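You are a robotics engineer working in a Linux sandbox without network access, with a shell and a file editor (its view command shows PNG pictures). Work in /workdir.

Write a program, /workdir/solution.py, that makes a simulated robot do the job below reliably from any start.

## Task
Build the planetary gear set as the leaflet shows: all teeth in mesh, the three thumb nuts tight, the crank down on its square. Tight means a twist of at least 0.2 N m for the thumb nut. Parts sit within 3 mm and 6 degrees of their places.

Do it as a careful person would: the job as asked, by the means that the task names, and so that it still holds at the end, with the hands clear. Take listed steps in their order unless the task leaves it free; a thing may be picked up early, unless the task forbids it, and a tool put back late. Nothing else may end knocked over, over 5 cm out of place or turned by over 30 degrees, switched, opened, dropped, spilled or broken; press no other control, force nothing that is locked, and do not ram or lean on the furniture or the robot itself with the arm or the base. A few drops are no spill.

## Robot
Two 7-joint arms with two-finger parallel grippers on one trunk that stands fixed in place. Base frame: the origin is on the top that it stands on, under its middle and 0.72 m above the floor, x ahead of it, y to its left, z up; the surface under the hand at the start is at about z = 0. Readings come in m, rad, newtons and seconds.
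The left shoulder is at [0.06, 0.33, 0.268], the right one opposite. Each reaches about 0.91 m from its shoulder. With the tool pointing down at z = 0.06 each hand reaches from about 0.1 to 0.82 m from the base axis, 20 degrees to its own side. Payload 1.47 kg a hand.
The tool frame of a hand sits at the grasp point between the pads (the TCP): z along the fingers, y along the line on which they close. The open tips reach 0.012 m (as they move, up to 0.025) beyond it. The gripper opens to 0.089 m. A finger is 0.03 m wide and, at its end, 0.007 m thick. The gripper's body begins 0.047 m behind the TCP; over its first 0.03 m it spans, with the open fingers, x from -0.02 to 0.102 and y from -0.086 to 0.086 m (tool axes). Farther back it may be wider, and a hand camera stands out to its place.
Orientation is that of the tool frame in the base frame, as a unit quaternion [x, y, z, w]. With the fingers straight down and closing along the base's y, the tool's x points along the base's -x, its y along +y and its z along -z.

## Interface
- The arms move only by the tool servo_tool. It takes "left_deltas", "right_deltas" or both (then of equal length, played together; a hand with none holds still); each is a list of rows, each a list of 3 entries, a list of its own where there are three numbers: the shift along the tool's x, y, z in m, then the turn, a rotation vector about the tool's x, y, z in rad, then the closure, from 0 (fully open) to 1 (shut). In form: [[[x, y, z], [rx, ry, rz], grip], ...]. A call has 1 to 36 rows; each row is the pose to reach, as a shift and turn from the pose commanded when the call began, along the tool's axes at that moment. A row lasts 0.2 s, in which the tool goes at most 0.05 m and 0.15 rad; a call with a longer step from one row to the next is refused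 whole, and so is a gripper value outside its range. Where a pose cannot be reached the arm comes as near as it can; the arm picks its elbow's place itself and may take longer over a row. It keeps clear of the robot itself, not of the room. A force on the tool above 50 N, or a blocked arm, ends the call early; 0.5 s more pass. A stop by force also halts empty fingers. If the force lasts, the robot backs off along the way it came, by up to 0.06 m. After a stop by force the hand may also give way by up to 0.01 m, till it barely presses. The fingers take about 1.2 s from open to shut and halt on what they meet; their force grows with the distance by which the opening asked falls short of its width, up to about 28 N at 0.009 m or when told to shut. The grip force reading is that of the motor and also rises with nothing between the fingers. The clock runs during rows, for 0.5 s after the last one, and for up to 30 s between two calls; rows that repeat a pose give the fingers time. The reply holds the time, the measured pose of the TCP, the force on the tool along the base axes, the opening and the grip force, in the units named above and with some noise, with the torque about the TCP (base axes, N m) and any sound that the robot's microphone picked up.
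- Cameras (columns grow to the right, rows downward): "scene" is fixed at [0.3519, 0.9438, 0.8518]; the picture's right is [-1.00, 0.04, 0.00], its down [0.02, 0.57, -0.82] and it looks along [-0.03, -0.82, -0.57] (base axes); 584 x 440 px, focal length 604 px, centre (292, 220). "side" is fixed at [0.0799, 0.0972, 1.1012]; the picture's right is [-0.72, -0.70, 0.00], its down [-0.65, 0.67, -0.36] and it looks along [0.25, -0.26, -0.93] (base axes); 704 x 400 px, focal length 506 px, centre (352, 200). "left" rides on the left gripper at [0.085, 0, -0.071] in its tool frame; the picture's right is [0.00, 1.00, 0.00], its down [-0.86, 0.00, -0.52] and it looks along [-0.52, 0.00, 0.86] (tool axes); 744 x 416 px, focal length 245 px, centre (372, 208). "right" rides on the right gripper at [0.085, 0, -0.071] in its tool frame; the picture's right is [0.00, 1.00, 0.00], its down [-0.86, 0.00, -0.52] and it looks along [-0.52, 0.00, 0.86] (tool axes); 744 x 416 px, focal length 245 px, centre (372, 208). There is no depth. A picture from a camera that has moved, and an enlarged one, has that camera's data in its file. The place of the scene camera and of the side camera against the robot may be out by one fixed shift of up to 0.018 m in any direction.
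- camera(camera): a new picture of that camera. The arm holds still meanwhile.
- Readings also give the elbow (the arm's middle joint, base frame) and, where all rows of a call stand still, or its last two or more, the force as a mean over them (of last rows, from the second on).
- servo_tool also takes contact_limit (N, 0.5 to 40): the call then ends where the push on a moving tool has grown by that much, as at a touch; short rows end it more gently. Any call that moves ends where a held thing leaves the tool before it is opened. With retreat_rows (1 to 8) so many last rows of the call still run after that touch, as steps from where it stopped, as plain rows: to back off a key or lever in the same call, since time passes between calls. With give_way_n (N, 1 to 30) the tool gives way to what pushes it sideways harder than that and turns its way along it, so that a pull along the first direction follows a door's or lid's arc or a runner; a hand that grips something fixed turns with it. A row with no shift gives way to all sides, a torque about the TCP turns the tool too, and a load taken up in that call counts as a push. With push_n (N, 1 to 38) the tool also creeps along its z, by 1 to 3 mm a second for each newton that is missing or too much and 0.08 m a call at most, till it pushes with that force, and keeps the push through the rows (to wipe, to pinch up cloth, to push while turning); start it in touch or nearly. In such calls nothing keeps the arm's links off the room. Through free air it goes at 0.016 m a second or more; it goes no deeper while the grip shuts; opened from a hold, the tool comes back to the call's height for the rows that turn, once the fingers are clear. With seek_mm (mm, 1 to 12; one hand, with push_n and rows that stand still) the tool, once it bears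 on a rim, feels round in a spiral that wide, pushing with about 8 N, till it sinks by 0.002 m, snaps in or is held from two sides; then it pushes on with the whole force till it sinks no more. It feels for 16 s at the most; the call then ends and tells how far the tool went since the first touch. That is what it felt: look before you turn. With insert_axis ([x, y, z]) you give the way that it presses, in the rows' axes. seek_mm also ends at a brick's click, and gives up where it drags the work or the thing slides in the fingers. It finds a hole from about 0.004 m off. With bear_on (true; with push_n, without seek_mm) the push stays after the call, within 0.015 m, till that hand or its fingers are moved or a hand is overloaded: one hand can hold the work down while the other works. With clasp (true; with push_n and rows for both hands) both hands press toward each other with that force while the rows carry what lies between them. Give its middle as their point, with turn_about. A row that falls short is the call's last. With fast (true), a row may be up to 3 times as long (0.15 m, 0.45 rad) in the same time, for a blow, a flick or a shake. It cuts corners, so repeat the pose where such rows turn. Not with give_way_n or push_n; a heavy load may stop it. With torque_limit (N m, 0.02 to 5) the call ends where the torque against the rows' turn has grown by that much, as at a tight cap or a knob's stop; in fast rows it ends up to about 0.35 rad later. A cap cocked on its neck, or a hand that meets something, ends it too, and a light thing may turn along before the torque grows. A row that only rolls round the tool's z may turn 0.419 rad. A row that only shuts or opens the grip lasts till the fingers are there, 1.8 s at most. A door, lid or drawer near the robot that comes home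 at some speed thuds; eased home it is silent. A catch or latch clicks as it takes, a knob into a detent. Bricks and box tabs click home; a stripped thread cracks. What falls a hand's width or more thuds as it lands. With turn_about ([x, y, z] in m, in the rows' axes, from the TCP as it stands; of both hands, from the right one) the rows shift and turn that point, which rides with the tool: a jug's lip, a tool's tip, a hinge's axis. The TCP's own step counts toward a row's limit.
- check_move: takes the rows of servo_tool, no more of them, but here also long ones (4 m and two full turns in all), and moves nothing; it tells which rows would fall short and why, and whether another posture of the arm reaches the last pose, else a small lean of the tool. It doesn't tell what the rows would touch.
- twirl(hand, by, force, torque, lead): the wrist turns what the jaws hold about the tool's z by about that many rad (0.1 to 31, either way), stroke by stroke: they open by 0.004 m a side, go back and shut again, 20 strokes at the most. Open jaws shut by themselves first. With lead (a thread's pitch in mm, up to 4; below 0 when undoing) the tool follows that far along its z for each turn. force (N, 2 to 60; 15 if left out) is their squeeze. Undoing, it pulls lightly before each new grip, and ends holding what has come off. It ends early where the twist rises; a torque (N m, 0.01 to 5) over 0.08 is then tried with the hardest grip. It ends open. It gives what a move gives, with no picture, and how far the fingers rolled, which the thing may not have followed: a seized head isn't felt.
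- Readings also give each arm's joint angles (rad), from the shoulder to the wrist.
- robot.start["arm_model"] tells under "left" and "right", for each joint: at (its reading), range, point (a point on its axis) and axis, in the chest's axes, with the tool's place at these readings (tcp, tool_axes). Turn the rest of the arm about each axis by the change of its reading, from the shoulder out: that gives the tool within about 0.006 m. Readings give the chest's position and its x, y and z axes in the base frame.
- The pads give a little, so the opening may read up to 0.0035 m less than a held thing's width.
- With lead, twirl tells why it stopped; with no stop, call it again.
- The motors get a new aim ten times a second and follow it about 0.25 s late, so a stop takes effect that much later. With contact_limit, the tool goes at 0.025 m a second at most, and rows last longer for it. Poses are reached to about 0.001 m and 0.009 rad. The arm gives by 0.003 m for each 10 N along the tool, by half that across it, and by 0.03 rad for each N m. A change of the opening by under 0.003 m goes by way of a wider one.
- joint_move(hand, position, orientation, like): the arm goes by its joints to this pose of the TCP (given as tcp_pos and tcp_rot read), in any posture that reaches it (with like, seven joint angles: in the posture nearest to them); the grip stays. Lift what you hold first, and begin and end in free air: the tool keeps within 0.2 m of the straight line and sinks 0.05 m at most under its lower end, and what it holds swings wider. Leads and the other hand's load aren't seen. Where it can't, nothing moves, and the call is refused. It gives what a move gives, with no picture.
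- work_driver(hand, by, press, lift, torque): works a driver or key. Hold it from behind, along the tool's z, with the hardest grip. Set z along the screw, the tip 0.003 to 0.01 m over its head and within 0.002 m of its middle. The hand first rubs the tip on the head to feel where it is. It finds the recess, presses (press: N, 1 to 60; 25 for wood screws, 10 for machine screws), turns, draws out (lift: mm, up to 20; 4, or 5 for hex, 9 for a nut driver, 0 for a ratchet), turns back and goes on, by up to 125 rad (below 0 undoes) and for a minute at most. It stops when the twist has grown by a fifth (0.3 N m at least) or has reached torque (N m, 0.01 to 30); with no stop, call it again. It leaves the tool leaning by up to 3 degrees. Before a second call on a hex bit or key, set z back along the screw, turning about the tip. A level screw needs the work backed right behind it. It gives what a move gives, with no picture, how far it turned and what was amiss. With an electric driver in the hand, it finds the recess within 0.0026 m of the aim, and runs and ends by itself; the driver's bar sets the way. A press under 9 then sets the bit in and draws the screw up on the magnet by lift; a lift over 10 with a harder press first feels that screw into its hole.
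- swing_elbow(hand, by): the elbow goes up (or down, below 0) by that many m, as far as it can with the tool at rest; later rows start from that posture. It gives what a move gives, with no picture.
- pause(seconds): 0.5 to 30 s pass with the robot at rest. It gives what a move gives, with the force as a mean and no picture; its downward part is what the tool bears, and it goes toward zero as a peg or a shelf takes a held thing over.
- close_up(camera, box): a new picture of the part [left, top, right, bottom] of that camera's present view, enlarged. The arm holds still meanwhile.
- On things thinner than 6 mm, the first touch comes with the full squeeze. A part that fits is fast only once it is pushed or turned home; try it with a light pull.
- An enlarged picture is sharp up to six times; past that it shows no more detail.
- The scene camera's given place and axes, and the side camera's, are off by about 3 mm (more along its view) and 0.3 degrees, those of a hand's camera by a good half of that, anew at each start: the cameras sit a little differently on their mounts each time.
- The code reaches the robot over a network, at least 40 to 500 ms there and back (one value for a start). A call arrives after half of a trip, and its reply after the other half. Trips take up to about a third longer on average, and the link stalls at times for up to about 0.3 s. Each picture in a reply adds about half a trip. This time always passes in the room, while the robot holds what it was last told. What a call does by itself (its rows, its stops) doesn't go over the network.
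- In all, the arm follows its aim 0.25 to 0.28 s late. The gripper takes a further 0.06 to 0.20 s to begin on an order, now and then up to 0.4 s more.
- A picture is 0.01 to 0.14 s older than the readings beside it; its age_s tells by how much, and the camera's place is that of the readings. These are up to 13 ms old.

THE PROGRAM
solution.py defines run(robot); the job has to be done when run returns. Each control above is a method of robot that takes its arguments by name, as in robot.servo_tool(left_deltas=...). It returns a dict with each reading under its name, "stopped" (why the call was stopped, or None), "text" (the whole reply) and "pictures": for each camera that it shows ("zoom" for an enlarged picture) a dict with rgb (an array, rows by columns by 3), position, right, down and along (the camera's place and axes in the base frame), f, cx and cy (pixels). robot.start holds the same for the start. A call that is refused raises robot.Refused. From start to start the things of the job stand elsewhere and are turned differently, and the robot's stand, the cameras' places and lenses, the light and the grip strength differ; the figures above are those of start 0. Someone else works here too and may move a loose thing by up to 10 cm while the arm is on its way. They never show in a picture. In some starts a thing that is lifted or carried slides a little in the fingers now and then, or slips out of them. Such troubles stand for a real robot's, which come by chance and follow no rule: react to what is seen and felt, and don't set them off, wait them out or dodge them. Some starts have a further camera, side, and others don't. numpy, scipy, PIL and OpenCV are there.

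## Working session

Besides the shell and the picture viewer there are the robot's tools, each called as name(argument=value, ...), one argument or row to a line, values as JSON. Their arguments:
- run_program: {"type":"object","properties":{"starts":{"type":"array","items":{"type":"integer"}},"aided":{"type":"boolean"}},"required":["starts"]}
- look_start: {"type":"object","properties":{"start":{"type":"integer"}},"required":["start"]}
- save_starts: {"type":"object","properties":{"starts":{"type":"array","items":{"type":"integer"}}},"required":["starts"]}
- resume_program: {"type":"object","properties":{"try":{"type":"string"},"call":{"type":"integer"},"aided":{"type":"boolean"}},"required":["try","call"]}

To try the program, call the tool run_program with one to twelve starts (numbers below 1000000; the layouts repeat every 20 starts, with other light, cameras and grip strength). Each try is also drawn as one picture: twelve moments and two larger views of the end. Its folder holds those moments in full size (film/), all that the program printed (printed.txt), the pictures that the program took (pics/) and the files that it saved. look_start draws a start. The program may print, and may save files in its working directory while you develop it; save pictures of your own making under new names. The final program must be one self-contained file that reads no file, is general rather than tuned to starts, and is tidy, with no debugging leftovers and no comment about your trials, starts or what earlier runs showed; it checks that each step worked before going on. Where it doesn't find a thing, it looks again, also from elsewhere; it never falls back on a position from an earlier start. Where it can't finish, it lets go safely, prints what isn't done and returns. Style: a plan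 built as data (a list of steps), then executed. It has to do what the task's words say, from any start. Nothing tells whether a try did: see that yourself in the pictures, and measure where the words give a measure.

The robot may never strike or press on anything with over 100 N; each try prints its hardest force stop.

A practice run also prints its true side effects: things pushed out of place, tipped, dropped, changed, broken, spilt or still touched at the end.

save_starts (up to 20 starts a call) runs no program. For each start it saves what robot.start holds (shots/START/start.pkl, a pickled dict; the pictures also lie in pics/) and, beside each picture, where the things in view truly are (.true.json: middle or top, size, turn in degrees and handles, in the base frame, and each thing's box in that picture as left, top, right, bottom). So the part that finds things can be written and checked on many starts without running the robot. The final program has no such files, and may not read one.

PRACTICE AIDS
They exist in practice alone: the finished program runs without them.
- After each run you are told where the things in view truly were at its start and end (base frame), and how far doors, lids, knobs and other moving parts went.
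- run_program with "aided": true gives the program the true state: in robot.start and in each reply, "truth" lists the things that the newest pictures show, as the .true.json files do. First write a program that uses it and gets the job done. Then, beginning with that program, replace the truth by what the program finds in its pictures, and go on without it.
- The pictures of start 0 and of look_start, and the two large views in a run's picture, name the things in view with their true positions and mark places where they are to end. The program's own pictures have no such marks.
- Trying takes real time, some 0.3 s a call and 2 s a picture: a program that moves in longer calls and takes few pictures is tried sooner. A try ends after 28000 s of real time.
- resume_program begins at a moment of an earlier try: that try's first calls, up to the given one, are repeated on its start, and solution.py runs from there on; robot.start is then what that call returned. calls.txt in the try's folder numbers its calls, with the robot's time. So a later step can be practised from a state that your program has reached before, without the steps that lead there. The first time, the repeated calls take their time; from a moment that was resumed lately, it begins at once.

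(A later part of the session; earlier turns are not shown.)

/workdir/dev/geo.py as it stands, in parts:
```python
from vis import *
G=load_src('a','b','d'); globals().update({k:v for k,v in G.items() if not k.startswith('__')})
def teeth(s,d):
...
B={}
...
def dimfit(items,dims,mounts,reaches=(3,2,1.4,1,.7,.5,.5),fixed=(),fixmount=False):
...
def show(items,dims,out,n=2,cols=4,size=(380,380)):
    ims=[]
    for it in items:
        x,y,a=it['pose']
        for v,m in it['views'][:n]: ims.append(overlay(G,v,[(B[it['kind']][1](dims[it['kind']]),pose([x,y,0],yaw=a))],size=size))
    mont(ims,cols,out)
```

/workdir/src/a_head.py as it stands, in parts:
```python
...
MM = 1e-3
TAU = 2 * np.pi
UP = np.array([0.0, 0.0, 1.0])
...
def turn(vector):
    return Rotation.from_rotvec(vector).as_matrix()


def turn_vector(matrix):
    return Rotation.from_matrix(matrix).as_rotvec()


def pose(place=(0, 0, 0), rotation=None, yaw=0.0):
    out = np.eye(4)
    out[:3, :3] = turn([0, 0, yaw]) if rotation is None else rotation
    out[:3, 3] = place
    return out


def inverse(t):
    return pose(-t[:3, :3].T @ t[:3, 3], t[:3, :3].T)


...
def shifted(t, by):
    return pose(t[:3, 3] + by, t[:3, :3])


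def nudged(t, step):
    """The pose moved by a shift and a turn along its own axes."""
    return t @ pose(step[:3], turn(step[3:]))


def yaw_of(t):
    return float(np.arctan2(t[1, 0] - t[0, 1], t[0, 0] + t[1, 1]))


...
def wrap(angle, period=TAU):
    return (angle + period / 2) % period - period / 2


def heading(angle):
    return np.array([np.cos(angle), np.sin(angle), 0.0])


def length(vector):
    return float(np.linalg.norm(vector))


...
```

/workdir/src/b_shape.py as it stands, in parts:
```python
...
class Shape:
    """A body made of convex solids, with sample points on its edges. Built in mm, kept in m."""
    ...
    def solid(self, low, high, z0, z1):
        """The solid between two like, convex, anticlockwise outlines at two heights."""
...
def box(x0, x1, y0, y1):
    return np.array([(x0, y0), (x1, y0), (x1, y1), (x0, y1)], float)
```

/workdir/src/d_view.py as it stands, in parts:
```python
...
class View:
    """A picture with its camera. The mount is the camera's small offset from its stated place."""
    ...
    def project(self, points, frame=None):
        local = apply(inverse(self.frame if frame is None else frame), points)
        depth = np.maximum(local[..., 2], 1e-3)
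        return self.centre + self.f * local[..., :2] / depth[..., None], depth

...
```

View /workdir/pics/a.png

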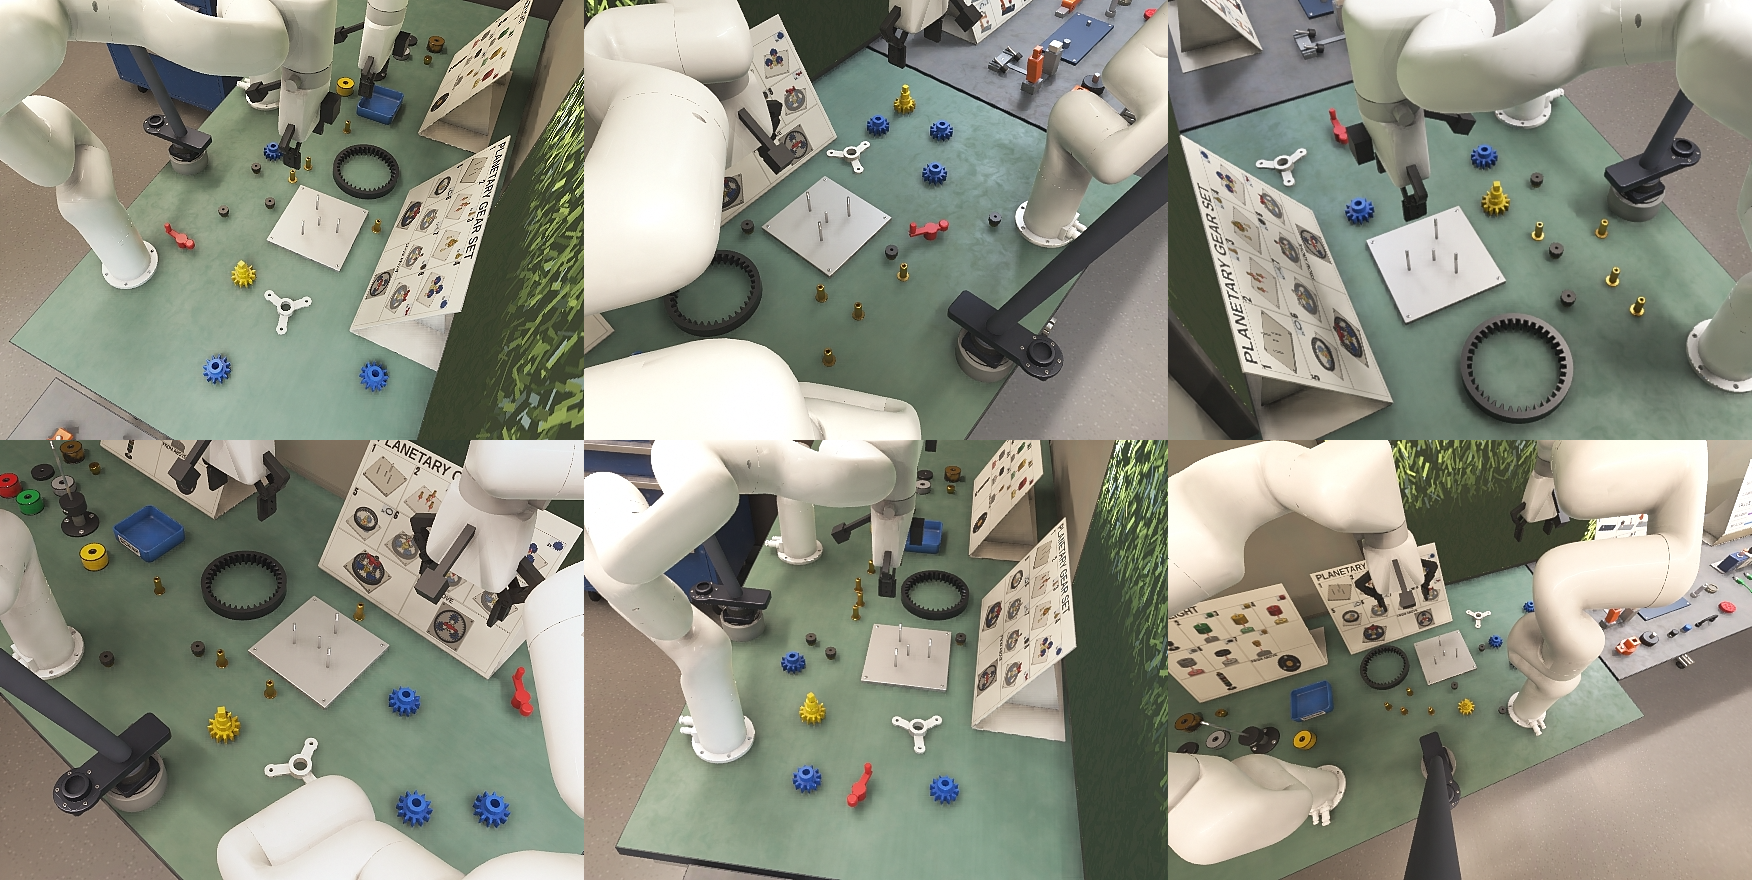

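```bash
cd /workdir; cat > src/f_hand.py <<'E'
# ---------------------------------------------------------------- the hands
# A hand's pose is its tool frame turned so that z points up: the camera then sits at -x, the jaws close along y.

FLIP = pose(rotation=np.diag([-1.0, 1.0, -1.0]))
CAMERA = FLIP @ pose([0.085, 0, -0.070], np.array([[0, 1, 0], [-0.855, 0, -0.518], [-0.518, 0, 0.855]]).T)
FULL_OPENING = 0.089
ROW_SHIFT, ROW_TURN, MOST_ROWS = 0.047, 0.142, 36
NEAREST, FARTHEST = 0.235, 0.72
WRIST_MARGIN = 0.4


def tip_depth(opening):
    """How far the finger tips reach below the TCP: the jaws swing on parallel links."""
    return float(np.sqrt(0.055 ** 2 - (opening / 2 - 0.009) ** 2) - 0.0296)


def finger_shape(opening):
    """What of the gripper can come between the camera and the work."""
    shape, face, tip = Shape(3), opening / 2 / MM - 0.5, -tip_depth(opening) / MM
    for side in (-1, 1):
        def slab(half, thick):
            return box(-half, half, *sorted((side * face, side * (face + thick))))
        shape.solid(slab(9.5, 8), slab(16, 9), tip, tip + 13)
        shape.solid(slab(16, 11), slab(17, 17), tip + 13, tip + 45)
        shape.solid(slab(19, 25), box(-22, 22, *sorted((side * 10, side * 72))), tip + 42, 80)
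    return shape.solid(box(-26, 26, -60, 60), box(-40, 40, -60, 60), 68, 150)


def hand_balls(opening):
    """Spheres (x, y, z, radius) that cover the fingers, the gripper, the camera and the wrist."""
    tip, face, balls = -tip_depth(opening), opening / 2, []
    for side in (-1, 1):
        balls += [(x, side * (face + 0.004), tip + 0.004, 0.004) for x in (-0.008, 0, 0.008)]
        balls += [(x, side * (face + 0.006), tip + z, 0.006) for x in (-0.01, 0, 0.01) for z in (0.016, 0.028)]
        balls += [(x, side * (face + 0.013), tip + 0.05, 0.013) for x in (-0.006, 0.006)]
        balls += [(0, side * (face / 2 + 0.04), 0.062, 0.018), (0, side * 0.03, 0.1, 0.038)]
    balls += [(-0.085, 0, 0.075, 0.024), (-0.062, 0, 0.11, 0.016)]
    balls += [(0, 0, z, 0.047) for z in (0.13, 0.17, 0.21, 0.25, 0.29)]
    return np.array(balls)


class Hand:
    """One arm with its gripper and camera."""

    def __init__(self, robot, name):
        self.robot, self.name = robot, name
        self.shoulder = np.array(robot.start["arm_model"][name]["point"][0][:2]) + robot.start["chest position"][:2]
        self.side = 1 if name == "left" else -1
        self.mount = np.zeros(6)
        self.closure = 0.0
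        self.reply = robot.start

    def reading(self, name):
        return self.reply[f"{self.name}_{name}"]

    @property
    def now(self):
        return pose(self.reading("tcp_pos"), Rotation.from_quat(self.reading("tcp_rot")).as_matrix()) @ FLIP

    @property
    def opening(self):
        return self.reading("opening")

    def polar(self, place):
        """Reach and bearing from the shoulder, height, and the wrist's roll, which must stay inside (0, TAU)."""
        out = place[:2, 3] - self.shoulder
        bearing = np.arctan2(out[1], out[0])
        return np.array([length(out), bearing, place[2, 3], (yaw_of(place) - bearing) % TAU])

    def upright(self, polar):
        reach, bearing, z, roll = polar
        return pose(np.r_[self.shoulder, z] + reach * heading(bearing), yaw=roll + bearing)

    def reaches(self, place):
        reach, _, _, roll = self.polar(place)
        return NEAREST <= reach <= FARTHEST and WRIST_MARGIN <= roll <= TAU - WRIST_MARGIN

    def rows_to(self, places):
        back = inverse(self.now @ FLIP)
        steps = [back @ place @ FLIP for place in places]
        return [[step[:3, 3].tolist(), turn_vector(step[:3, :3]).tolist(), self.closure] for step in steps]

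    def servo(self, rows, **options):
        self.reply = self.robot.servo_tool(**{f"{self.name}_deltas": rows}, **options)
        return self.reply["stopped"]

    def line_to(self, goal, step=ROW_SHIFT, start=None):
        start = self.now if start is None else start
        change = inverse(start) @ goal
        motion = np.r_[change[:3, 3], turn_vector(change[:3, :3])]
        n = int(np.ceil(max(1, length(motion[:3]) / step, length(motion[3:]) / ROW_TURN)))
        return [nudged(start, motion * k / n) for k in range(1, n + 1)]

    def follow(self, places, **options):
        """Runs through the poses; returns why it stopped, or None."""
        while places:
            some, places = places[:MOST_ROWS], places[MOST_ROWS:]
            stopped = self.servo(self.rows_to(some), **options)
            if stopped:
                return stopped
            miss = inverse(self.now) @ some[-1]
            if length(miss[:3, 3]) > 0.012 or length(turn_vector(miss[:3, :3])) > 0.05:
                return "fell short"
            if places:
                places = self.line_to(places[0]) + places[1:]
        return None

    def go(self, goal, step=ROW_SHIFT, **options):
        return self.follow(self.line_to(goal, step), **options)

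    def set_opening(self, opening):
        self.closure = float(np.clip(1 - opening / FULL_OPENING, 0, 1))
        return self.servo([[[0, 0, 0], [0, 0, 0], self.closure]])

    def swing(self, polars, start, goal):
        """Poses along straight lines in polar coordinates; the hand's lean goes over evenly."""
        fine = np.vstack([np.linspace(a, b, 60)[1:] for a, b in zip(polars, polars[1:])])
        spots = np.c_[fine[:, 0] * np.cos(fine[:, 1]), fine[:, 0] * np.sin(fine[:, 1]), fine[:, 2]]
        leans = [turn_vector((inverse(self.upright(self.polar(end))) @ end)[:3, :3]) for end in (start, goal)]
        twist = np.hypot(np.diff(fine[:, 1] + fine[:, 3]), length(leans[1] - leans[0]) / len(fine))
        cost = np.maximum(np.linalg.norm(np.diff(spots, axis=0), axis=1) / ROW_SHIFT, twist / ROW_TURN)
        total = np.r_[0, np.cumsum(cost + 1e-9)]
        marks = np.interp(np.linspace(0, total[-1], int(np.ceil(1.06 * total[-1])) + 1)[1:], total, np.arange(len(fine)))
        places = []
        for mark in marks:
            polar = [np.interp(mark, np.arange(len(fine)), column) for column in fine.T]
            lean = leans[0] + (leans[1] - leans[0]) * mark / (len(fine) - 1)
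            places.append(self.upright(polar) @ pose(rotation=turn(lean)))
        return places

    def routes(self, goal, height):
        """Ways to the goal at no less than that height: direct, drawn in towards the shoulder, or higher up."""
        start = self.now
        a, b = self.polar(start), self.polar(goal)
        for extra in (0.0, 0.08, 0.2):
            first, last = (shifted(end, UP * max(0.0, height + extra - end[2, 3])) for end in (start, goal))
            a[2], b[2] = first[2, 3], last[2, 3]
            rise = self.line_to(first) if first[2, 3] > start[2, 3] + MM else []
            sink = self.line_to(goal, start=last) if last[2, 3] > goal[2, 3] + MM else []
            yield rise + self.swing([a, b], start, goal) + sink
            for reach in (0.5, 0.4, 0.3):
                if reach < max(a[0], b[0]):
                    drawn = [np.r_[min(reach, end[0]), end[1:]] for end in (a, b)]
                    yield rise + self.swing([a, *drawn, b], start, goal) + sink

    def look(self, points=None):
        """A picture of the whole view, or enlarged around these points."""
        if points is None:
            picture = self.robot.camera(camera=self.name)["pictures"][self.name]
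        else:
            whole = self.robot.start["pictures"][self.name]
            size = np.array(whole["rgb"].shape[1::-1], float)
            pixels = np.clip(View(whole).project(points, self.now @ CAMERA)[0], 0, size)
            low, high = pixels.min(0) - 5, pixels.max(0) + 5
            half = size * np.clip(((high - low) / size).max(), 1 / 6, 0.99) / 2
            middle = np.clip((low + high) / 2, half, size - half)
            window = [round(float(edge), 1) for edge in (*(middle - half), *(middle + half))]
            picture = self.robot.close_up(camera=self.name, box=window)["pictures"]["zoom"]
        return View(picture, self.mount, [(finger_shape(self.opening), self.now)])


E
cat > dev/e4.py <<'E'
import pickle
np.set_printoptions(precision=4, suppress=True, linewidth=160)
def run(robot):
    L,R=Hand(robot,'left'),Hand(robot,'right')
    data=[]
    def travel(H,goal,h=0.15):
        assert H.reaches(goal),(H.name,H.polar(goal))
        st=H.follow(next(H.routes(goal,h)))
        e=inverse(goal)@H.now
        print(H.name,goal[:3,3],st,e[:3,3]*1000,turn_vector(e[:3,:3])*1000,H.reading('joint angles'),H.reply['clock'])
        assert not st
    def shot(H,tag,pts):
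        v=H.look(pts); data.append(dict(tag=tag,hand=H.name,now=H.now,opening=H.opening,pic=dict(rgb=v.rgb,f=v.f,cx=v.centre[0]+.5,cy=v.centre[1]+.5,position=v.stated[:3,3],right=v.stated[:3,0],down=v.stated[:3,1],along=v.stated[:3,2])))
        pickle.dump(data,open('data.pkl','wb'))
    def cyl(c,r,h): return np.array([[c[0]+r*np.cos(a),c[1]+r*np.sin(a),z] for a in np.arange(12)*TAU/12 for z in(0,h)])
    def views(H,tag,c,r,h,specs):
        for yaw,z,back,pitch in specs:
            g=pose(np.r_[c,z]-back*heading(yaw),turn([0,0,yaw])@turn([0,pitch,0]))
            if not H.reaches(g): print('skip',tag,yaw); continue
            travel(H,g,0.11); shot(H,tag,cyl(c,r,h))
    park=lambda H:travel(H,H.upright([0.33,H.side*1.3,0.35,np.pi/2 if H.side>0 else 1.5*np.pi]))
    P=(.405,.0095)
    park(R)
    views(L,'plate',P,.125,.02,[(0.1,.17,0,0),(1.5,.12,.03,0),(2.6,.25,-.02,0),(3.6,.17,0,.25),(4.7,.14,.02,-.15)])
    views(L,'pins',P,.052,.07,[(4.4,.105,.03,0),(2.0,.105,.03,0)])
    views(L,'ring',(.458,.266),.09,.024,[(4.7,.12,.02,0),(3.2,.13,0,0),(1.4,.09,.03,0)])
    views(L,'bush',(.307,.351),.014,.036,[(1.6,.07,0.03,0),(3.3,.085,0,0),(4.7,.06,.0,0)])
    views(L,'sun',(.215,.089),.03,.066,[(3.6,.1,.03,0),(2.0,.1,0.05,0),(0.4,.11,0,0)])
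    views(L,'nut',(.257,-.022),.015,.022,[(0.4,.06,0,0),(2.0,.05,0.03,0),(3.4,.07,0,0)])
    travel(L,pose([.27,.08,.16],yaw=3.3)); shot(L,'post',None)
    travel(L,pose([.15,.0,.2],yaw=1.8)); shot(L,'post',None)
    for y in (-.1,.12,.33):
        travel(L,pose([.37,y,.35],yaw=np.pi/2)); shot(L,'survey',None)
    park(L)
    views(R,'plate',P,.125,.02,[(-0.1,.17,0,0),(-1.5,.12,.03,0),(-2.6,.25,-.02,0),(-3.6,.17,0,.25),(-4.7,.14,.02,-.15)])
    views(R,'planet',(.362,-.235),.03,.032,[(1.6,.08,0.02,0),(3.0,.07,0,0),(4.7,.06,.04,0)])
    views(R,'bridge',(.509,-.216),.06,.016,[(4.7,.09,0.0,0),(5.8,.06,0.03,0),(1.3,.09,.02,0)])
    views(R,'crank',(.428,-.3876),.05,.05,[(1.8,.08,0.04,0),(3.3,.11,0,0),(5.0,.08,.04,0)])
    for w in (.06,.04,.027,.014):
        R.set_opening(w); shot(R,'fingers',None)
    R.set_opening(.089)
    for y in (-.4,-.15,.1):
        travel(R,pose([.37,y,.35],yaw=-np.pi/2)); shot(R,'survey',None)
    for p,yaw in (([.057,.07,.04],0),([.057,.07,.04],-np.pi/2),([.08,.0,.04],np.pi),([.06,.0,.1],np.pi),([.14,.265,.04],np.pi),([.14,.265,.04],-0.5)):
        print(p,yaw,robot.check_move(right_deltas=R.rows_to([pose([p[0],p[1],.2],yaw=yaw),pose(p,yaw=yaw)]))['text'])
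E
cat src/a_head.py src/b_shape.py src/d_view.py src/f_hand.py dev/e4.py > solution.py
```

```text
(no output)
```

run_program(
  starts=[8],
)

```text
start 8: the program crashed; ended at 0 s after 1 calls; force stops 0; side effects: none; picture: runs/006_start8/film.png
truly, at the start (base frame, m): flanged bush middle [0.181, 0.263, 0.018], turned 148.0 degrees; flanged bush middle [0.301, 0.241, 0.018], turned 67.0 degrees; flanged bush middle [0.237, 0.287, 0.018], turned -9.0 degrees; flanged bush middle [0.307, 0.351, 0.018], turned 13.0 degrees; sun gear middle [0.215, 0.089, 0.033], turned 55.0 degrees; planet gear middle [0.362, -0.235, 0.016], turned -113.0 degrees; planet gear middle [0.384, -0.142, 0.016], turned -83.0 degrees; planet gear middle [0.285, -0.13, 0.016], turned -74.0 degrees; ring gear middle [0.458, 0.266, 0.012], turned -86.0 degrees; gear bridge middle [0.509, -0.216, 0.008], turned -82.0 degrees; crank middle [0.422, -0.39, 0.025], turned -158.0 degrees; thumb nut middle [0.204, -0.065, 0.011], turned -150.0 degrees; thumb nut middle [0.14, 0.191, 0.011], turned 167.0 degrees; thumb nut middle [0.257, -0.022, 0.011], turned 94.0 degrees; gear set leaflet middle [0.665, 0.01, 0.133], turned -90.0 degrees; scrap tray middle [0.391, 0.485, 0.018], turned -90.0 degrees
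truly, at the end (base frame, m): flanged bush middle [0.181, 0.263, 0.018], turned 148.0 degrees; flanged bush middle [0.301, 0.241, 0.018], turned 67.0 degrees; flanged bush middle [0.237, 0.287, 0.018], turned -9.0 degrees; flanged bush middle [0.307, 0.351, 0.018], turned 13.0 degrees; sun gear middle [0.215, 0.089, 0.033], turned 55.0 degrees; planet gear middle [0.362, -0.235, 0.016], turned -113.0 degrees; planet gear middle [0.384, -0.142, 0.016], turned -83.0 degrees; planet gear middle [0.285, -0.13, 0.016], turned -74.0 degrees; ring gear middle [0.458, 0.266, 0.012], turned -86.0 degrees; gear bridge middle [0.509, -0.216, 0.008], turned -82.0 degrees; crank middle [0.422, -0.39, 0.025], turned -158.0 degrees; thumb nut middle [0.204, -0.065, 0.011], turned -150.0 degrees; thumb nut middle [0.14, 0.191, 0.011], turned 167.0 degrees; thumb nut middle [0.257, -0.022, 0.011], turned 94.0 degrees; gear set leaflet middle [0.665, 0.01, 0.133], turned -90.0 degrees; scrap tray middle [0.391, 0.485, 0.018], turned -90.0 degrees
Traceback (most recent call last):
  File "solution.py", line 507, in run
    park(R)
    ~~~~^^^
  File "solution.py", line 505, in <lambda>
    park=lambda H:travel(H,H.upright([0.33,H.side*1.3,0.35,np.pi/2 if H.side>0 else 1.5*np.pi]))
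                  ~~~~~~^^^^^^^^^^^^^^^^^^^^^^^^^^^^^^^^^^^^^^^^^^^^^^^^^^^^^^^^^^^^^^^^^^^^^^^^
  File "solution.py", line 492, in travel
    st=H.follow(next(H.routes(goal,h)))
  File "solution.py", line 421, in follow
    stopped = self.servo(self.rows_to(some), **options)
  File "solution.py", line 407, in servo
    self.reply = self.robot.servo_tool(**{f"{self.name}_deltas": rows}, **options)
                 ~~~~~~~~~~~~~~~~~~~~~^^^^^^^^^^^^^^^^^^^^^^^^^^^^^^^^^^^^^^^^^^^^
Refused: row 1 steps farther than a row can; nothing moved
```

```bash
cd /workdir; cut -c1-200 runs/006_start8/printed.txt | head -38
```

```text
Traceback (most recent call last):
  File "solution.py", line 507, in run
    park(R)
    ~~~~^^^
  File "solution.py", line 505, in <lambda>
    park=lambda H:travel(H,H.upright([0.33,H.side*1.3,0.35,np.pi/2 if H.side>0 else 1.5*np.pi]))
                  ~~~~~~^^^^^^^^^^^^^^^^^^^^^^^^^^^^^^^^^^^^^^^^^^^^^^^^^^^^^^^^^^^^^^^^^^^^^^^^
  File "solution.py", line 492, in travel
    st=H.follow(next(H.routes(goal,h)))
  File "solution.py", line 421, in follow
    stopped = self.servo(self.rows_to(some), **options)
  File "solution.py", line 407, in servo
    self.reply = self.robot.servo_tool(**{f"{self.name}_deltas": rows}, **options)
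                 ~~~~~~~~~~~~~~~~~~~~~^^^^^^^^^^^^^^^^^^^^^^^^^^^^^^^^^^^^^^^^^^^^
Refused: row 1 steps farther than a row can; nothing moved
```

```bash
cd /workdir; python3 - <<'E'
s=open('src/f_hand.py').read()
s=s.replace("fine = np.vstack([np.linspace(a, b, 60)[1:] for a, b in zip(polars, polars[1:])])","fine = np.vstack([polars[0], *(np.linspace(a, b, 60)[1:] for a, b in zip(polars, polars[1:]))])")
s=s.replace("""        a, b = self.polar(start), self.polar(goal)
""","""        a, b = self.polar(start), self.polar(goal)
        wrist = np.pi + self.side * self.reading("joint angles")[6]
        a[3] = wrist + wrap(a[3] - wrist)
""")
s=s.replace('''        while places:
            some, places = places[:MOST_ROWS], places[MOST_ROWS:]
''','''        while places:
            places = [step for a, b in zip([self.now, *places], places) for step in self.line_to(b, 0.049, 0.148, a)]
            some, places = places[:MOST_ROWS], places[MOST_ROWS:]
''')
s=s.replace('''            if places:
                places = self.line_to(places[0]) + places[1:]
''','')
s=s.replace("def line_to(self, goal, step=ROW_SHIFT, start=None):","def line_to(self, goal, step=ROW_SHIFT, swivel=ROW_TURN, start=None):").replace("length(motion[3:]) / ROW_TURN)))","length(motion[3:]) / swivel)))")
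open('src/f_hand.py','w').write(s)
E
cat src/a_head.py src/b_shape.py src/d_view.py src/f_hand.py dev/e4.py > solution.py
```

```text
(no output)
```

run_program(
  starts=[8],
)

```text
start 8: the program ran to its end; ended at 152 s after 100 calls; force stops 0; side effects: none; picture: runs/007_start8/film.png
truly, at the start (base frame, m): flanged bush middle [0.181, 0.263, 0.018], turned 148.0 degrees; flanged bush middle [0.301, 0.241, 0.018], turned 67.0 degrees; flanged bush middle [0.237, 0.287, 0.018], turned -9.0 degrees; flanged bush middle [0.307, 0.351, 0.018], turned 13.0 degrees; sun gear middle [0.215, 0.089, 0.033], turned 55.0 degrees; planet gear middle [0.362, -0.235, 0.016], turned -113.0 degrees; planet gear middle [0.384, -0.142, 0.016], turned -83.0 degrees; planet gear middle [0.285, -0.13, 0.016], turned -74.0 degrees; ring gear middle [0.458, 0.266, 0.012], turned -86.0 degrees; gear bridge middle [0.509, -0.216, 0.008], turned -82.0 degrees; crank middle [0.422, -0.39, 0.025], turned -158.0 degrees; thumb nut middle [0.204, -0.065, 0.011], turned -150.0 degrees; thumb nut middle [0.14, 0.191, 0.011], turned 167.0 degrees; thumb nut middle [0.257, -0.022, 0.011], turned 94.0 degrees; gear set leaflet middle [0.665, 0.01, 0.133], turned -90.0 degrees; scrap tray middle [0.391, 0.485, 0.018], turned -90.0 degrees
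truly, at the end (base frame, m): flanged bush middle [0.181, 0.263, 0.018], turned 148.0 degrees; flanged bush middle [0.301, 0.241, 0.018], turned 67.0 degrees; flanged bush middle [0.237, 0.287, 0.018], turned -9.0 degrees; flanged bush middle [0.307, 0.351, 0.018], turned 13.0 degrees; sun gear middle [0.215, 0.089, 0.033], turned 55.0 degrees; planet gear middle [0.362, -0.235, 0.016], turned -113.0 degrees; planet gear middle [0.384, -0.142, 0.016], turned -83.0 degrees; planet gear middle [0.285, -0.13, 0.016], turned -74.0 degrees; ring gear middle [0.458, 0.266, 0.012], turned -86.0 degrees; gear bridge middle [0.509, -0.216, 0.008], turned -82.0 degrees; crank middle [0.422, -0.39, 0.025], turned -158.0 degrees; thumb nut middle [0.204, -0.065, 0.011], turned -150.0 degrees; thumb nut middle [0.14, 0.191, 0.011], turned 167.0 degrees; thumb nut middle [0.257, -0.022, 0.011], turned 94.0 degrees; new module middle [0.266, 0.515, 0.016], turned -90.0 degrees; gear set leaflet middle [0.665, 0.01, 0.133], turned -90.0 degrees
3  0.4761] [0.541, -0.258, -0.326, 2.794, -0.143, 0.602, 1.885] 102.7
right [ 0.362 -0.235  0.07 ] None [-2.3332  0.7785  3.    ] [0.     0.     1.5415] [0.805, -0.236, -0.541, 2.77, -0.218, 0.585, 0.597] 106.2
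right [ 0.3625 -0.195   0.06  ] None [-1.898  -0.4191  0.6   ] [ 1.4231 -1.4056  3.9025] [1.236, -0.175, -0.852, 2.731, -0.26, 0.541, -0.946] 110.4
right [ 0.509 -0.216  0.09 ] None [ 0.6999  0.0087 -0.8   ] [ 0.      0.     -3.1584] [1.175, 0.318, -0.944, 2.236, 0.379, 0.754, -1.581] 113.0
right [ 0.4824 -0.2021  0.06  ] None [-1.5067  0.8604 -0.9   ] [ 1.9415  0.4784 -1.4374] [1.08, 0.274, -0.773, 2.34, 0.33, 0.627, -2.601] 116.3
right [ 0.5037 -0.2353  0.09  ] None [-1.2242 -0.1842 -0.1   ] [ 7.5743 -3.2473 -1.4049] [1.503, 0.705, -1.388, 2.217, 0.873, 0.993, 1.431] 125.4
right [ 0.4371 -0.4266  0.08  ] None [ 0.1602 -0.8711  0.5   ] [-1.2434  1.5669 -3.828 ] [1.323, 0.426, -1.548, 2.487, 0.648, 0.752, 0.62] 127.8
right [ 0.428  -0.3876  0.11  ] None [ 0.5411  0.2174 -0.6   ] [4.3024 3.6696 5.7167] [1.864, 0.3, -2.007, 2.55, 0.398, 0.757, -0.62] 131.4
right [ 0.4167 -0.3492  0.08  ] None [-1.484   0.0703  1.2   ] [0.4055 2.8003 0.5848] [2.203, 0.166, -2.231, 2.634, 0.23, 0.623, -2.08] 135.2
right [ 0.37 -0.4   0.35] None [-1.2  1.1  3. ] [ 4.2433 -1.4144 -2.8288] [2.227, 0.635, -2.662, 2.169, 0.278, 1.548, -2.093] 146.0
right [ 0.37 -0.15  0.35] None [-1.  -2.5 -1.7] [-5.6577  0.      2.8288] [2.379, 0.778, -2.295, 2.049, 0.555, 1.662, -1.607] 148.1
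right [0.37 0.1  0.35] None [-1.2  0.1  0.5] [-5.6577 -5.6577  2.8288] [1.958, 0.716, -1.593, 1.395, 0.723, 1.726, -1.087] 150.3
[0.057, 0.07, 0.04] 0 right hand would fall short: row 2 (row 2: the arm would meet the robot's body; short by 0.035 m and 0.0 rad; no clear posture reaches the last pose from here)
[0.057, 0.07, 0.04] -1.5707963267948966 right hand would fall short: row 2 (row 2: the arm would meet the robot's body; short by 0.023 m and 0.0 rad; another posture of the arm reaches the last pose)
[0.08, 0.0, 0.04] 3.141592653589793 every row is in reach
[0.06, 0.0, 0.1] 3.141592653589793 every row is in reach
[0.14, 0.265, 0.04] 3.141592653589793 right hand would fall short: row 1, 2 (row 1: the arm would meet the other arm; short by 0.019 m and 0.087 rad; no clear posture reaches the last pose from here)
[0.14, 0.265, 0.04] -0.5 right hand would fall short: row 1, 2 (row 1: the arm would meet the robot's body; short by 0.061 m and 0.209 rad; no clear posture reaches the last pose from here)
```

```bash
cd /workdir; cut -c1-200 runs/007_start8/printed.txt | sed 's/  */ /g' | head -38
```

```text
right [ 0.1485 -0.648 0.35 ] None [ 0.5445 0.187 -0.8 ] [-3.9628 0.5399 -0.0111] [-0.457, -0.639, -0.588, 2.143, -0.333, 1.555, -1.213] 5.2
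left [0.405 0.0095 0.17 ] None [0.1894 0.8855 1.1 ] [-0.0999 -1.9969 2.0135] [1.251, 0.075, -0.513, 2.136, 0.044, 0.939, -2.325] 7.3
left [ 0.4029 -0.0204 0.12 ] None [ 0.0122 0.1792 -1.5 ] [ 5.8504 -5.4502 -2.7207] [1.374, 0.255, -0.602, 2.108, 0.194, 0.838, -0.988] 10.4
left [0.3879 0.0198 0.25 ] None [ 1.3181 -0.7124 0.5 ] [ 6.1042 7.9223 -3.192 ] [1.407, -0.108, -0.627, 2.075, -0.068, 1.145, 0.267] 13.2
left [0.405 0.0095 0.17 ] None [-0.2427 1.4744 -0.1652] [-0.043 1.0864 7.5785] [1.335, 0.04, -0.497, 2.203, -0.297, 0.857, 1.494] 15.9
left [0.4052 0.0295 0.14 ] None [-0.5184 -1.3551 0.4829] [-7.9006 2.7042 -4.0387] [1.349, 0.028, -0.677, 2.311, 0.208, 0.735, 2.079] 18.6
left [0.4142 0.038 0.105 ] None [ 0.4414 1.0673 -0.2 ] [ 6.7642 2.4967 -1.4029] [1.328, 0.18, -0.644, 2.251, 0.148, 0.747, 1.84] 20.4
left [ 0.4175 -0.0178 0.105 ] None [ 0.5507 -1.149 -0.4 ] [ 1.0803 -1.6825 1.0801] [1.065, 0.271, -0.307, 2.094, 0.113, 0.796, -0.452] 25.4
left [0.4582 0.286 0.12 ] None [ 0.2164 -1.4452 0.5 ] [ 1.4231 -1.4056 1.0737] [0.895, -0.099, -0.784, 2.457, -0.099, 0.754, 1.745] 30.7
left [0.458 0.266 0.13 ] None [-0.2878 0.2172 -0.6 ] [-2.1735 -5.9367 -2.422 ] [1.068, -0.113, -0.902, 2.424, -0.124, 0.796, 0.311] 34.0
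left [0.4529 0.2364 0.09 ] None [0.0555 1.2283 0.4 ] [-4.1071 -1.7712 2.2821] [1.171, 0.016, -0.935, 2.473, 0.017, 0.656, -1.518] 38.0
left [0.3079 0.321 0.07 ] None [-1.9331 -0.6679 0.7 ] [0.0413 2.8282 1.9112] [0.716, -0.63, -0.841, 2.965, -0.689, 0.754, -1.021] 40.1
left [0.307 0.351 0.085] None [ 0.672 -2.1327 -1.2 ] [ 1.8354 -2.1519 -2.256 ] [0.3, -0.588, -0.489, 2.983, -0.398, 0.733, 0.342] 44.1
left [0.307 0.351 0.06 ] None [1.5788 1.7197 0.2 ] [-1.4231 1.4056 1.0737] [0.038, -0.429, -0.15, 3.007, -0.122, 0.564, 1.564] 47.8
left [0.2419 0.1023 0.1 ] None [-0.3647 -0.2933 -1.2 ] [-0.1301 8.2443 -0.4628] [0.728, -0.398, 0.19, 2.838, 0.103, 0.698, 1.281] 51.1
left [0.2358 0.0435 0.1 ] None [0.5506 0.086 1. ] [ 1.0809 -1.6834 2.7641] [1.035, -0.23, -0.014, 2.691, -0.005, 0.682, -0.117] 54.9
left [0.215 0.089 0.11 ] None [-0.2943 1.1015 -0.4 ] [-7.4403 3.5481 -5.6009] [1.262, -0.473, -0.293, 2.847, -0.185, 0.752, -1.611] 58.4
left [ 0.257 -0.022 0.06 ] None [ 2.8194 0.7622 -1. ] [6.2777 0.7681 0.6746] [1.335, 0.099, -0.278, 2.482, 0.049, 0.571, -1.723] 60.4
left [ 0.2695 -0.0493 0.05 ] None [-1.9922 1.2245 -0.3 ] [-1.205 -5.5285 2.7641] [1.389, 0.216, -0.312, 2.368, 0.119, 0.576, -0.157] 64.5
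left [ 0.257 -0.022 0.07 ] None [ 0.8556 0.4979 -1.3 ] [2.4978 3.7077 0.222 ] [1.342, 0.07, -0.276, 2.484, 0.03, 0.586, 1.3] 68.3
left [0.27 0.08 0.16] None [ 0.8338 -1.7535 2.4 ] [ 7.815 -2.6261 1.731 ] [1.283, -0.452, -0.407, 2.642, -0.213, 0.923, 1.203] 70.2
left [0.15 0. 0.2 ] None [ 0.2532 -0.6752 -1.5 ] [-0.6466 -5.6172 -5.3916] [1.742, -0.435, -0.407, 2.515, -0.195, 1.045, 0.124] 73.6
left [ 0.37 -0.1 0.35] None [-0.1 -0.2 0.6] [-0. 2.8289 2.8289] [1.585, 0.244, -0.757, 1.457, 0.169, 1.504, -0.738] 75.9
left [0.37 0.12 0.35] None [-0.3 0.4 -0.3] [-1.4144 4.2433 2.8288] [1.496, -0.492, -0.686, 2.035, -0.304, 1.499, -0.677] 78.2
left [0.37 0.33 0.35] None [ 2.7 -2.1 2.7] [ 2.8289 -2.8289 0. ] [1.222, -0.904, -0.721, 2.147, -0.555, 1.735, -0.944] 80.9
left [0.1485 0.648 0.35 ] None [-0.7505 2.9821 -0.1 ] [-4.2316 1.4411 -3.9506] [0.377, -1.225, -0.775, 2.075, -0.817, 2.007, -0.644] 83.9
right [0.405 0.0095 0.17 ] None [ 1.1647 -1.5917 -0.5 ] [-1.9969 -0.0999 -2.0135] [0.668, 0.112, 0.108, 2.082, -0.016, 0.949, -2.255] 89.0
right [0.4029 0.0394 0.12 ] None [-2.1038 -0.3299 -0.6 ] [-0.2002 -5.6542 4.1862] [0.792, 0.253, 0.037, 2.053, -0.017, 0.84, -0.805] 92.2
right [ 0.3879 -0.0008 0.25 ] None [ 0.2383 1.2453 -1.5 ] [-3.8541 1.07 -3.1247] [0.796, -0.031, -0.012, 2.018, 0.003, 1.154, 0.246] 94.9
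right [0.405 0.0095 0.17 ] None [-0.0704 -0.4926 0.8077] [-5.9581 5.9074 -1.9827] [0.812, 0.072, 0.059, 2.157, -0.328, 0.871, 1.538] 97.5
right [ 0.4052 -0.0105 0.14 ] None [-0.8428 -0.4423 -0.176 ] [ 4.4437 2.7178 -4.2127] [0.712, 0.063, -0.007, 2.267, 0.176, 0.731, 2.14] 100.2
right [ 0.3626 -0.255 0.08 ] None [-1.0618 1.6157 -2.9 ] [ 2.8262 -0.0413 0.4761] [0.541, -0.258, -0.326, 2.794, -0.143, 0.602, 1.885] 102.7
right [ 0.362 -0.235 0.07 ] None [-2.3332 0.7785 3. ] [0. 0. 1.5415] [0.805, -0.236, -0.541, 2.77, -0.218, 0.585, 0.597] 106.2
right [ 0.3625 -0.195 0.06 ] None [-1.898 -0.4191 0.6 ] [ 1.4231 -1.4056 3.9025] [1.236, -0.175, -0.852, 2.731, -0.26, 0.541, -0.946] 110.4
right [ 0.509 -0.216 0.09 ] None [ 0.6999 0.0087 -0.8 ] [ 0. 0. -3.1584] [1.175, 0.318, -0.944, 2.236, 0.379, 0.754, -1.581] 113.0
right [ 0.4824 -0.2021 0.06 ] None [-1.5067 0.8604 -0.9 ] [ 1.9415 0.4784 -1.4374] [1.08, 0.274, -0.773, 2.34, 0.33, 0.627, -2.601] 116.3
right [ 0.5037 -0.2353 0.09 ] None [-1.2242 -0.1842 -0.1 ] [ 7.5743 -3.2473 -1.4049] [1.503, 0.705, -1.388, 2.217, 0.873, 0.993, 1.431] 125.4
right [ 0.4371 -0.4266 0.08 ] None [ 0.1602 -0.8711 0.5 ] [-1.2434 1.5669 -3.828 ] [1.323, 0.426, -1.548, 2.487, 0.648, 0.752, 0.62] 127.8
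```

```bash
cd /workdir/dev; sed -i "s/G=load_src('a','b','d')/G=load_src('a','b','d','f')/" geo.py; cat > g2.py <<'E'
from geo import *
D=pickle.load(open('../runs/007_start8/data.pkl','rb'))
V=lambda *tags:[(View(d['pic'],None,[(finger_shape(d['opening']),d['now'])]),d['hand']) for d in D if d['tag'] in tags]
r=np.radians
items=[dict(kind=k,pose=p,views=V(k,k.replace('plate','pins'))) for k,p in [('plate',(.405,.0095,0)),
('bush',(.307,.351,0)),('nut',(.257,-.022,0)),('sun',(.215,.089,r(55))),('ring',(.458,.266,r(-86))),
('planet',(.362,-.235,r(-113))),('crank',(.422+.0055*.927,-.39+.0055*.375,r(-158))),('bridge',(.5045,-.2275,r(-82+90-9)))]]
dims={k:dict(B[k][0]) for k in B}; dims['crank'].update(zw1=32,xw=-25,zw0=18)
mounts={'left':np.zeros(6),'right':np.zeros(6)}
dimfit(items,dims,mounts,reaches=(5,4,3,2),fixed=[(k,n) for k in dims for n in dims[k]],fixmount=True)
dimfit(items,dims,mounts,reaches=(3,3,2,2,1.4,1.4,1,1,.7,.7,.5,.5))
pickle.dump((items,dims,mounts),open('/tmp/g2.pkl','wb')) if 0 else None
pickle.dump(([it['pose'] for it in items],dims,mounts),open('g2.pkl','wb'))
items[0]['views']=items[0]['views'][4:]
show(items,dims,'/workdir/pics/a.png',n=2,cols=4,size=(440,440))
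E
time python3 g2.py
```

```text
[('plate', 0.22), ('plate', 0.17), ('plate', 0.14), ('plate', 0.34), ('plate', 0.51), ('plate', 0.56), ('plate', 0.11), ('plate', 0.1), ('plate', 0.35), ('plate', 0.12), ('plate', 0.21), ('plate', 0.28), ('bush', 0.54), ('bush', 0.63), ('bush', 0.7), ('nut', 0.3), ('nut', 0.4), ('nut', 0.47), ('sun', 0.29), ('sun', 0.48), ('sun', 0.42), ('ring', 0.38), ('ring', 0.35), ('ring', 0.24), ('planet', 0.25), ('planet', 0.29), ('planet', 0.15), ('crank', 0.13), ('crank', 0.44), ('crank', 0.15), ('bridge', 0.05), ('bridge', 0.05), ('bridge', 0.05)]
bush {'rf': 11.25, 'hf': 2.5, 'r': 7.0, 'zc': 33.5, 'rt': 5.7, 'h': 36.0, 'rb': 3.4}
planet {'root': 19.0, 'w0': 1.7, 'rm': 22.5, 'wm': 2.2, 'tip': 27.6, 'wt': 0.75, 'h': 17.0, 'hh': 18.0, 'rh': 14.0, 'zh': 32.0, 'rb': 7.5}
sun {'root': 19.0, 'w0': 1.7, 'rm': 22.5, 'wm': 2.2, 'tip': 27.6, 'wt': 0.75, 'h': 17.0, 'hh': 18.0, 'rh': 14.0, 'zh': 32.0, 'rs': 11.0, 'zs': 50.0, 'sq': 6.0, 'top': 66.0}
nut {'rc': 9.5, 'zc': 8.0, 'r': 12.7, 'h': 22.0, 'rb': 3.2}
ring {'ro': 85.5, 'root': 77.0, 'tip': 68.5, 'w0': 3.2, 'wt': 1.1, 'h': 24.0, 'ht': 23.0}
bridge {'rh': 18.5, 'h': 16.0, 'rb': 11.7, 'R': 48.0, 'w': 9.0, 't': 6.0, 're': 10.5, 'rk': 3.5}
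crank {'rh': 13.0, 'h': 28.0, 'w': 6.5, 'z0': 20.0, 'z1': 27.5, 'end': 48.0, 'xk': 41.0, 'rk': 6.5, 'zk': 46.0, 'rkt': 4.5, 'top': 50.0, 'xw': -25.0, 'rw': 9.0, 'zw0': 18.0, 'zw1': 32.0}
plate {'a': 95.0, 't': 10.0, 'r': 3.0, 'zc': 40.0, 'zs': 68.0, 'R': 48.0, 's': 86.0, 'rs': 4.0}
left [0. 0. 0. 0. 0. 0.]
right [0. 0. 0. 0. 0. 0.]
plate [406.18   10.336] -0.014310968014611911
bush [307.796 351.99 ] 0.00543437868726593
nut [257.803 -22.12 ] 0.0023012257570068496
sun [215.697  89.565] 54.980111615356066
ring [458.929 266.941] -86.28527624843007
planet [ 362.636 -234.721] -113.19770291231158
crank [ 428.518 -388.279] -158.37552815972808
bridge [ 503.628 -227.203] -1.6157350882985786
[('plate', 0.6), ('plate', 0.61), ('plate', 0.8), ('plate', 0.76), ('plate', 0.77), ('plate', 0.89), ('plate', 0.8), ('plate', 0.39), ('plate', 0.65), ('plate', 0.82), ('plate', 0.84), ('plate', 0.77), ('bush', 0.57), ('bush', 0.97), ('bush', 0.93), ('nut', 0.82), ('nut', 0.89), ('nut', 0.82), ('sun', 0.8), ('sun', 0.82), ('sun', 0.73), ('ring', 0.68), ('ring', 0.65), ('ring', 0.62), ('planet', 0.85), ('planet', 0.9), ('planet', 0.86), ('crank', 0.53), ('crank', 0.62), ('crank', 0.53), ('bridge', 0.1), ('bridge', 0.11), ('bridge', 0.08)]
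bush {'rf': 11.08, 'hf': 2.5, 'r': 6.94, 'zc': 33.3, 'rt': 5.68, 'h': 35.43, 'rb': 3.54}
planet {'root': 18.95, 'w0': 1.57, 'rm': 22.67, 'wm': 1.47, 'tip': 27.55, 'wt': 0.92, 'h': 17.53, 'hh': 17.56, 'rh': 13.73, 'zh': 31.59, 'rb': 7.4}
sun {'root': 19.0, 'w0': 1.65, 'rm': 22.86, 'wm': 1.54, 'tip': 27.52, 'wt': 0.87, 'h': 17.36, 'hh': 17.42, 'rh': 13.83, 'zh': 31.9, 'rs': 10.89, 'zs': 49.65, 'sq': 5.59, 'top': 65.17}
nut {'rc': 9.7, 'zc': 9.08, 'r': 12.57, 'h': 21.44, 'rb': 3.32}
ring {'ro': 87.24, 'root': 77.4, 'tip': 69.18, 'w0': 2.56, 'wt': 1.35, 'h': 23.09, 'ht': 23.29}
bridge {'rh': 17.31, 'h': 19.08, 'rb': 11.29, 'R': 46.7, 'w': 7.93, 't': 8.44, 're': 9.91, 'rk': 3.95}
crank {'rh': 13.43, 'h': 24.71, 'w': 7.22, 'z0': 25.56, 'z1': 26.98, 'end': 45.37, 'xk': 39.04, 'rk': 6.51, 'zk': 46.16, 'rkt': 4.88, 'top': 49.61, 'xw': -26.37, 'rw': 8.61, 'zw0': 21.28, 'zw1': 31.21}
plate {'a': 94.77, 't': 8.9, 'r': 2.8, 'zc': 41.69, 'zs': 66.61, 'R': 48.15, 's': 86.44, 'rs': 2.74}
left [ 0.138  0.398 -0.9    0.17   2.127  1.206]
right [ 0.566  1.969 -0.457  1.312 -1.631 -2.942]
plate [406.576  10.227] 0.052675816441889164
bush [308.028 351.535] 0.005436551745231394
nut [257.65  -22.133] 0.002300687329676619
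sun [215.494  89.693] 54.65321407109134
ring [458.968 266.758] -86.17215248118809
planet [ 362.336 -234.678] -113.12327617645484
crank [ 426.844 -388.491] -157.79798871985753
bridge [ 503.055 -226.548] -1.2745425257745437
real	0m22.258s
user	0m31.285s
sys	0m1.170s
```

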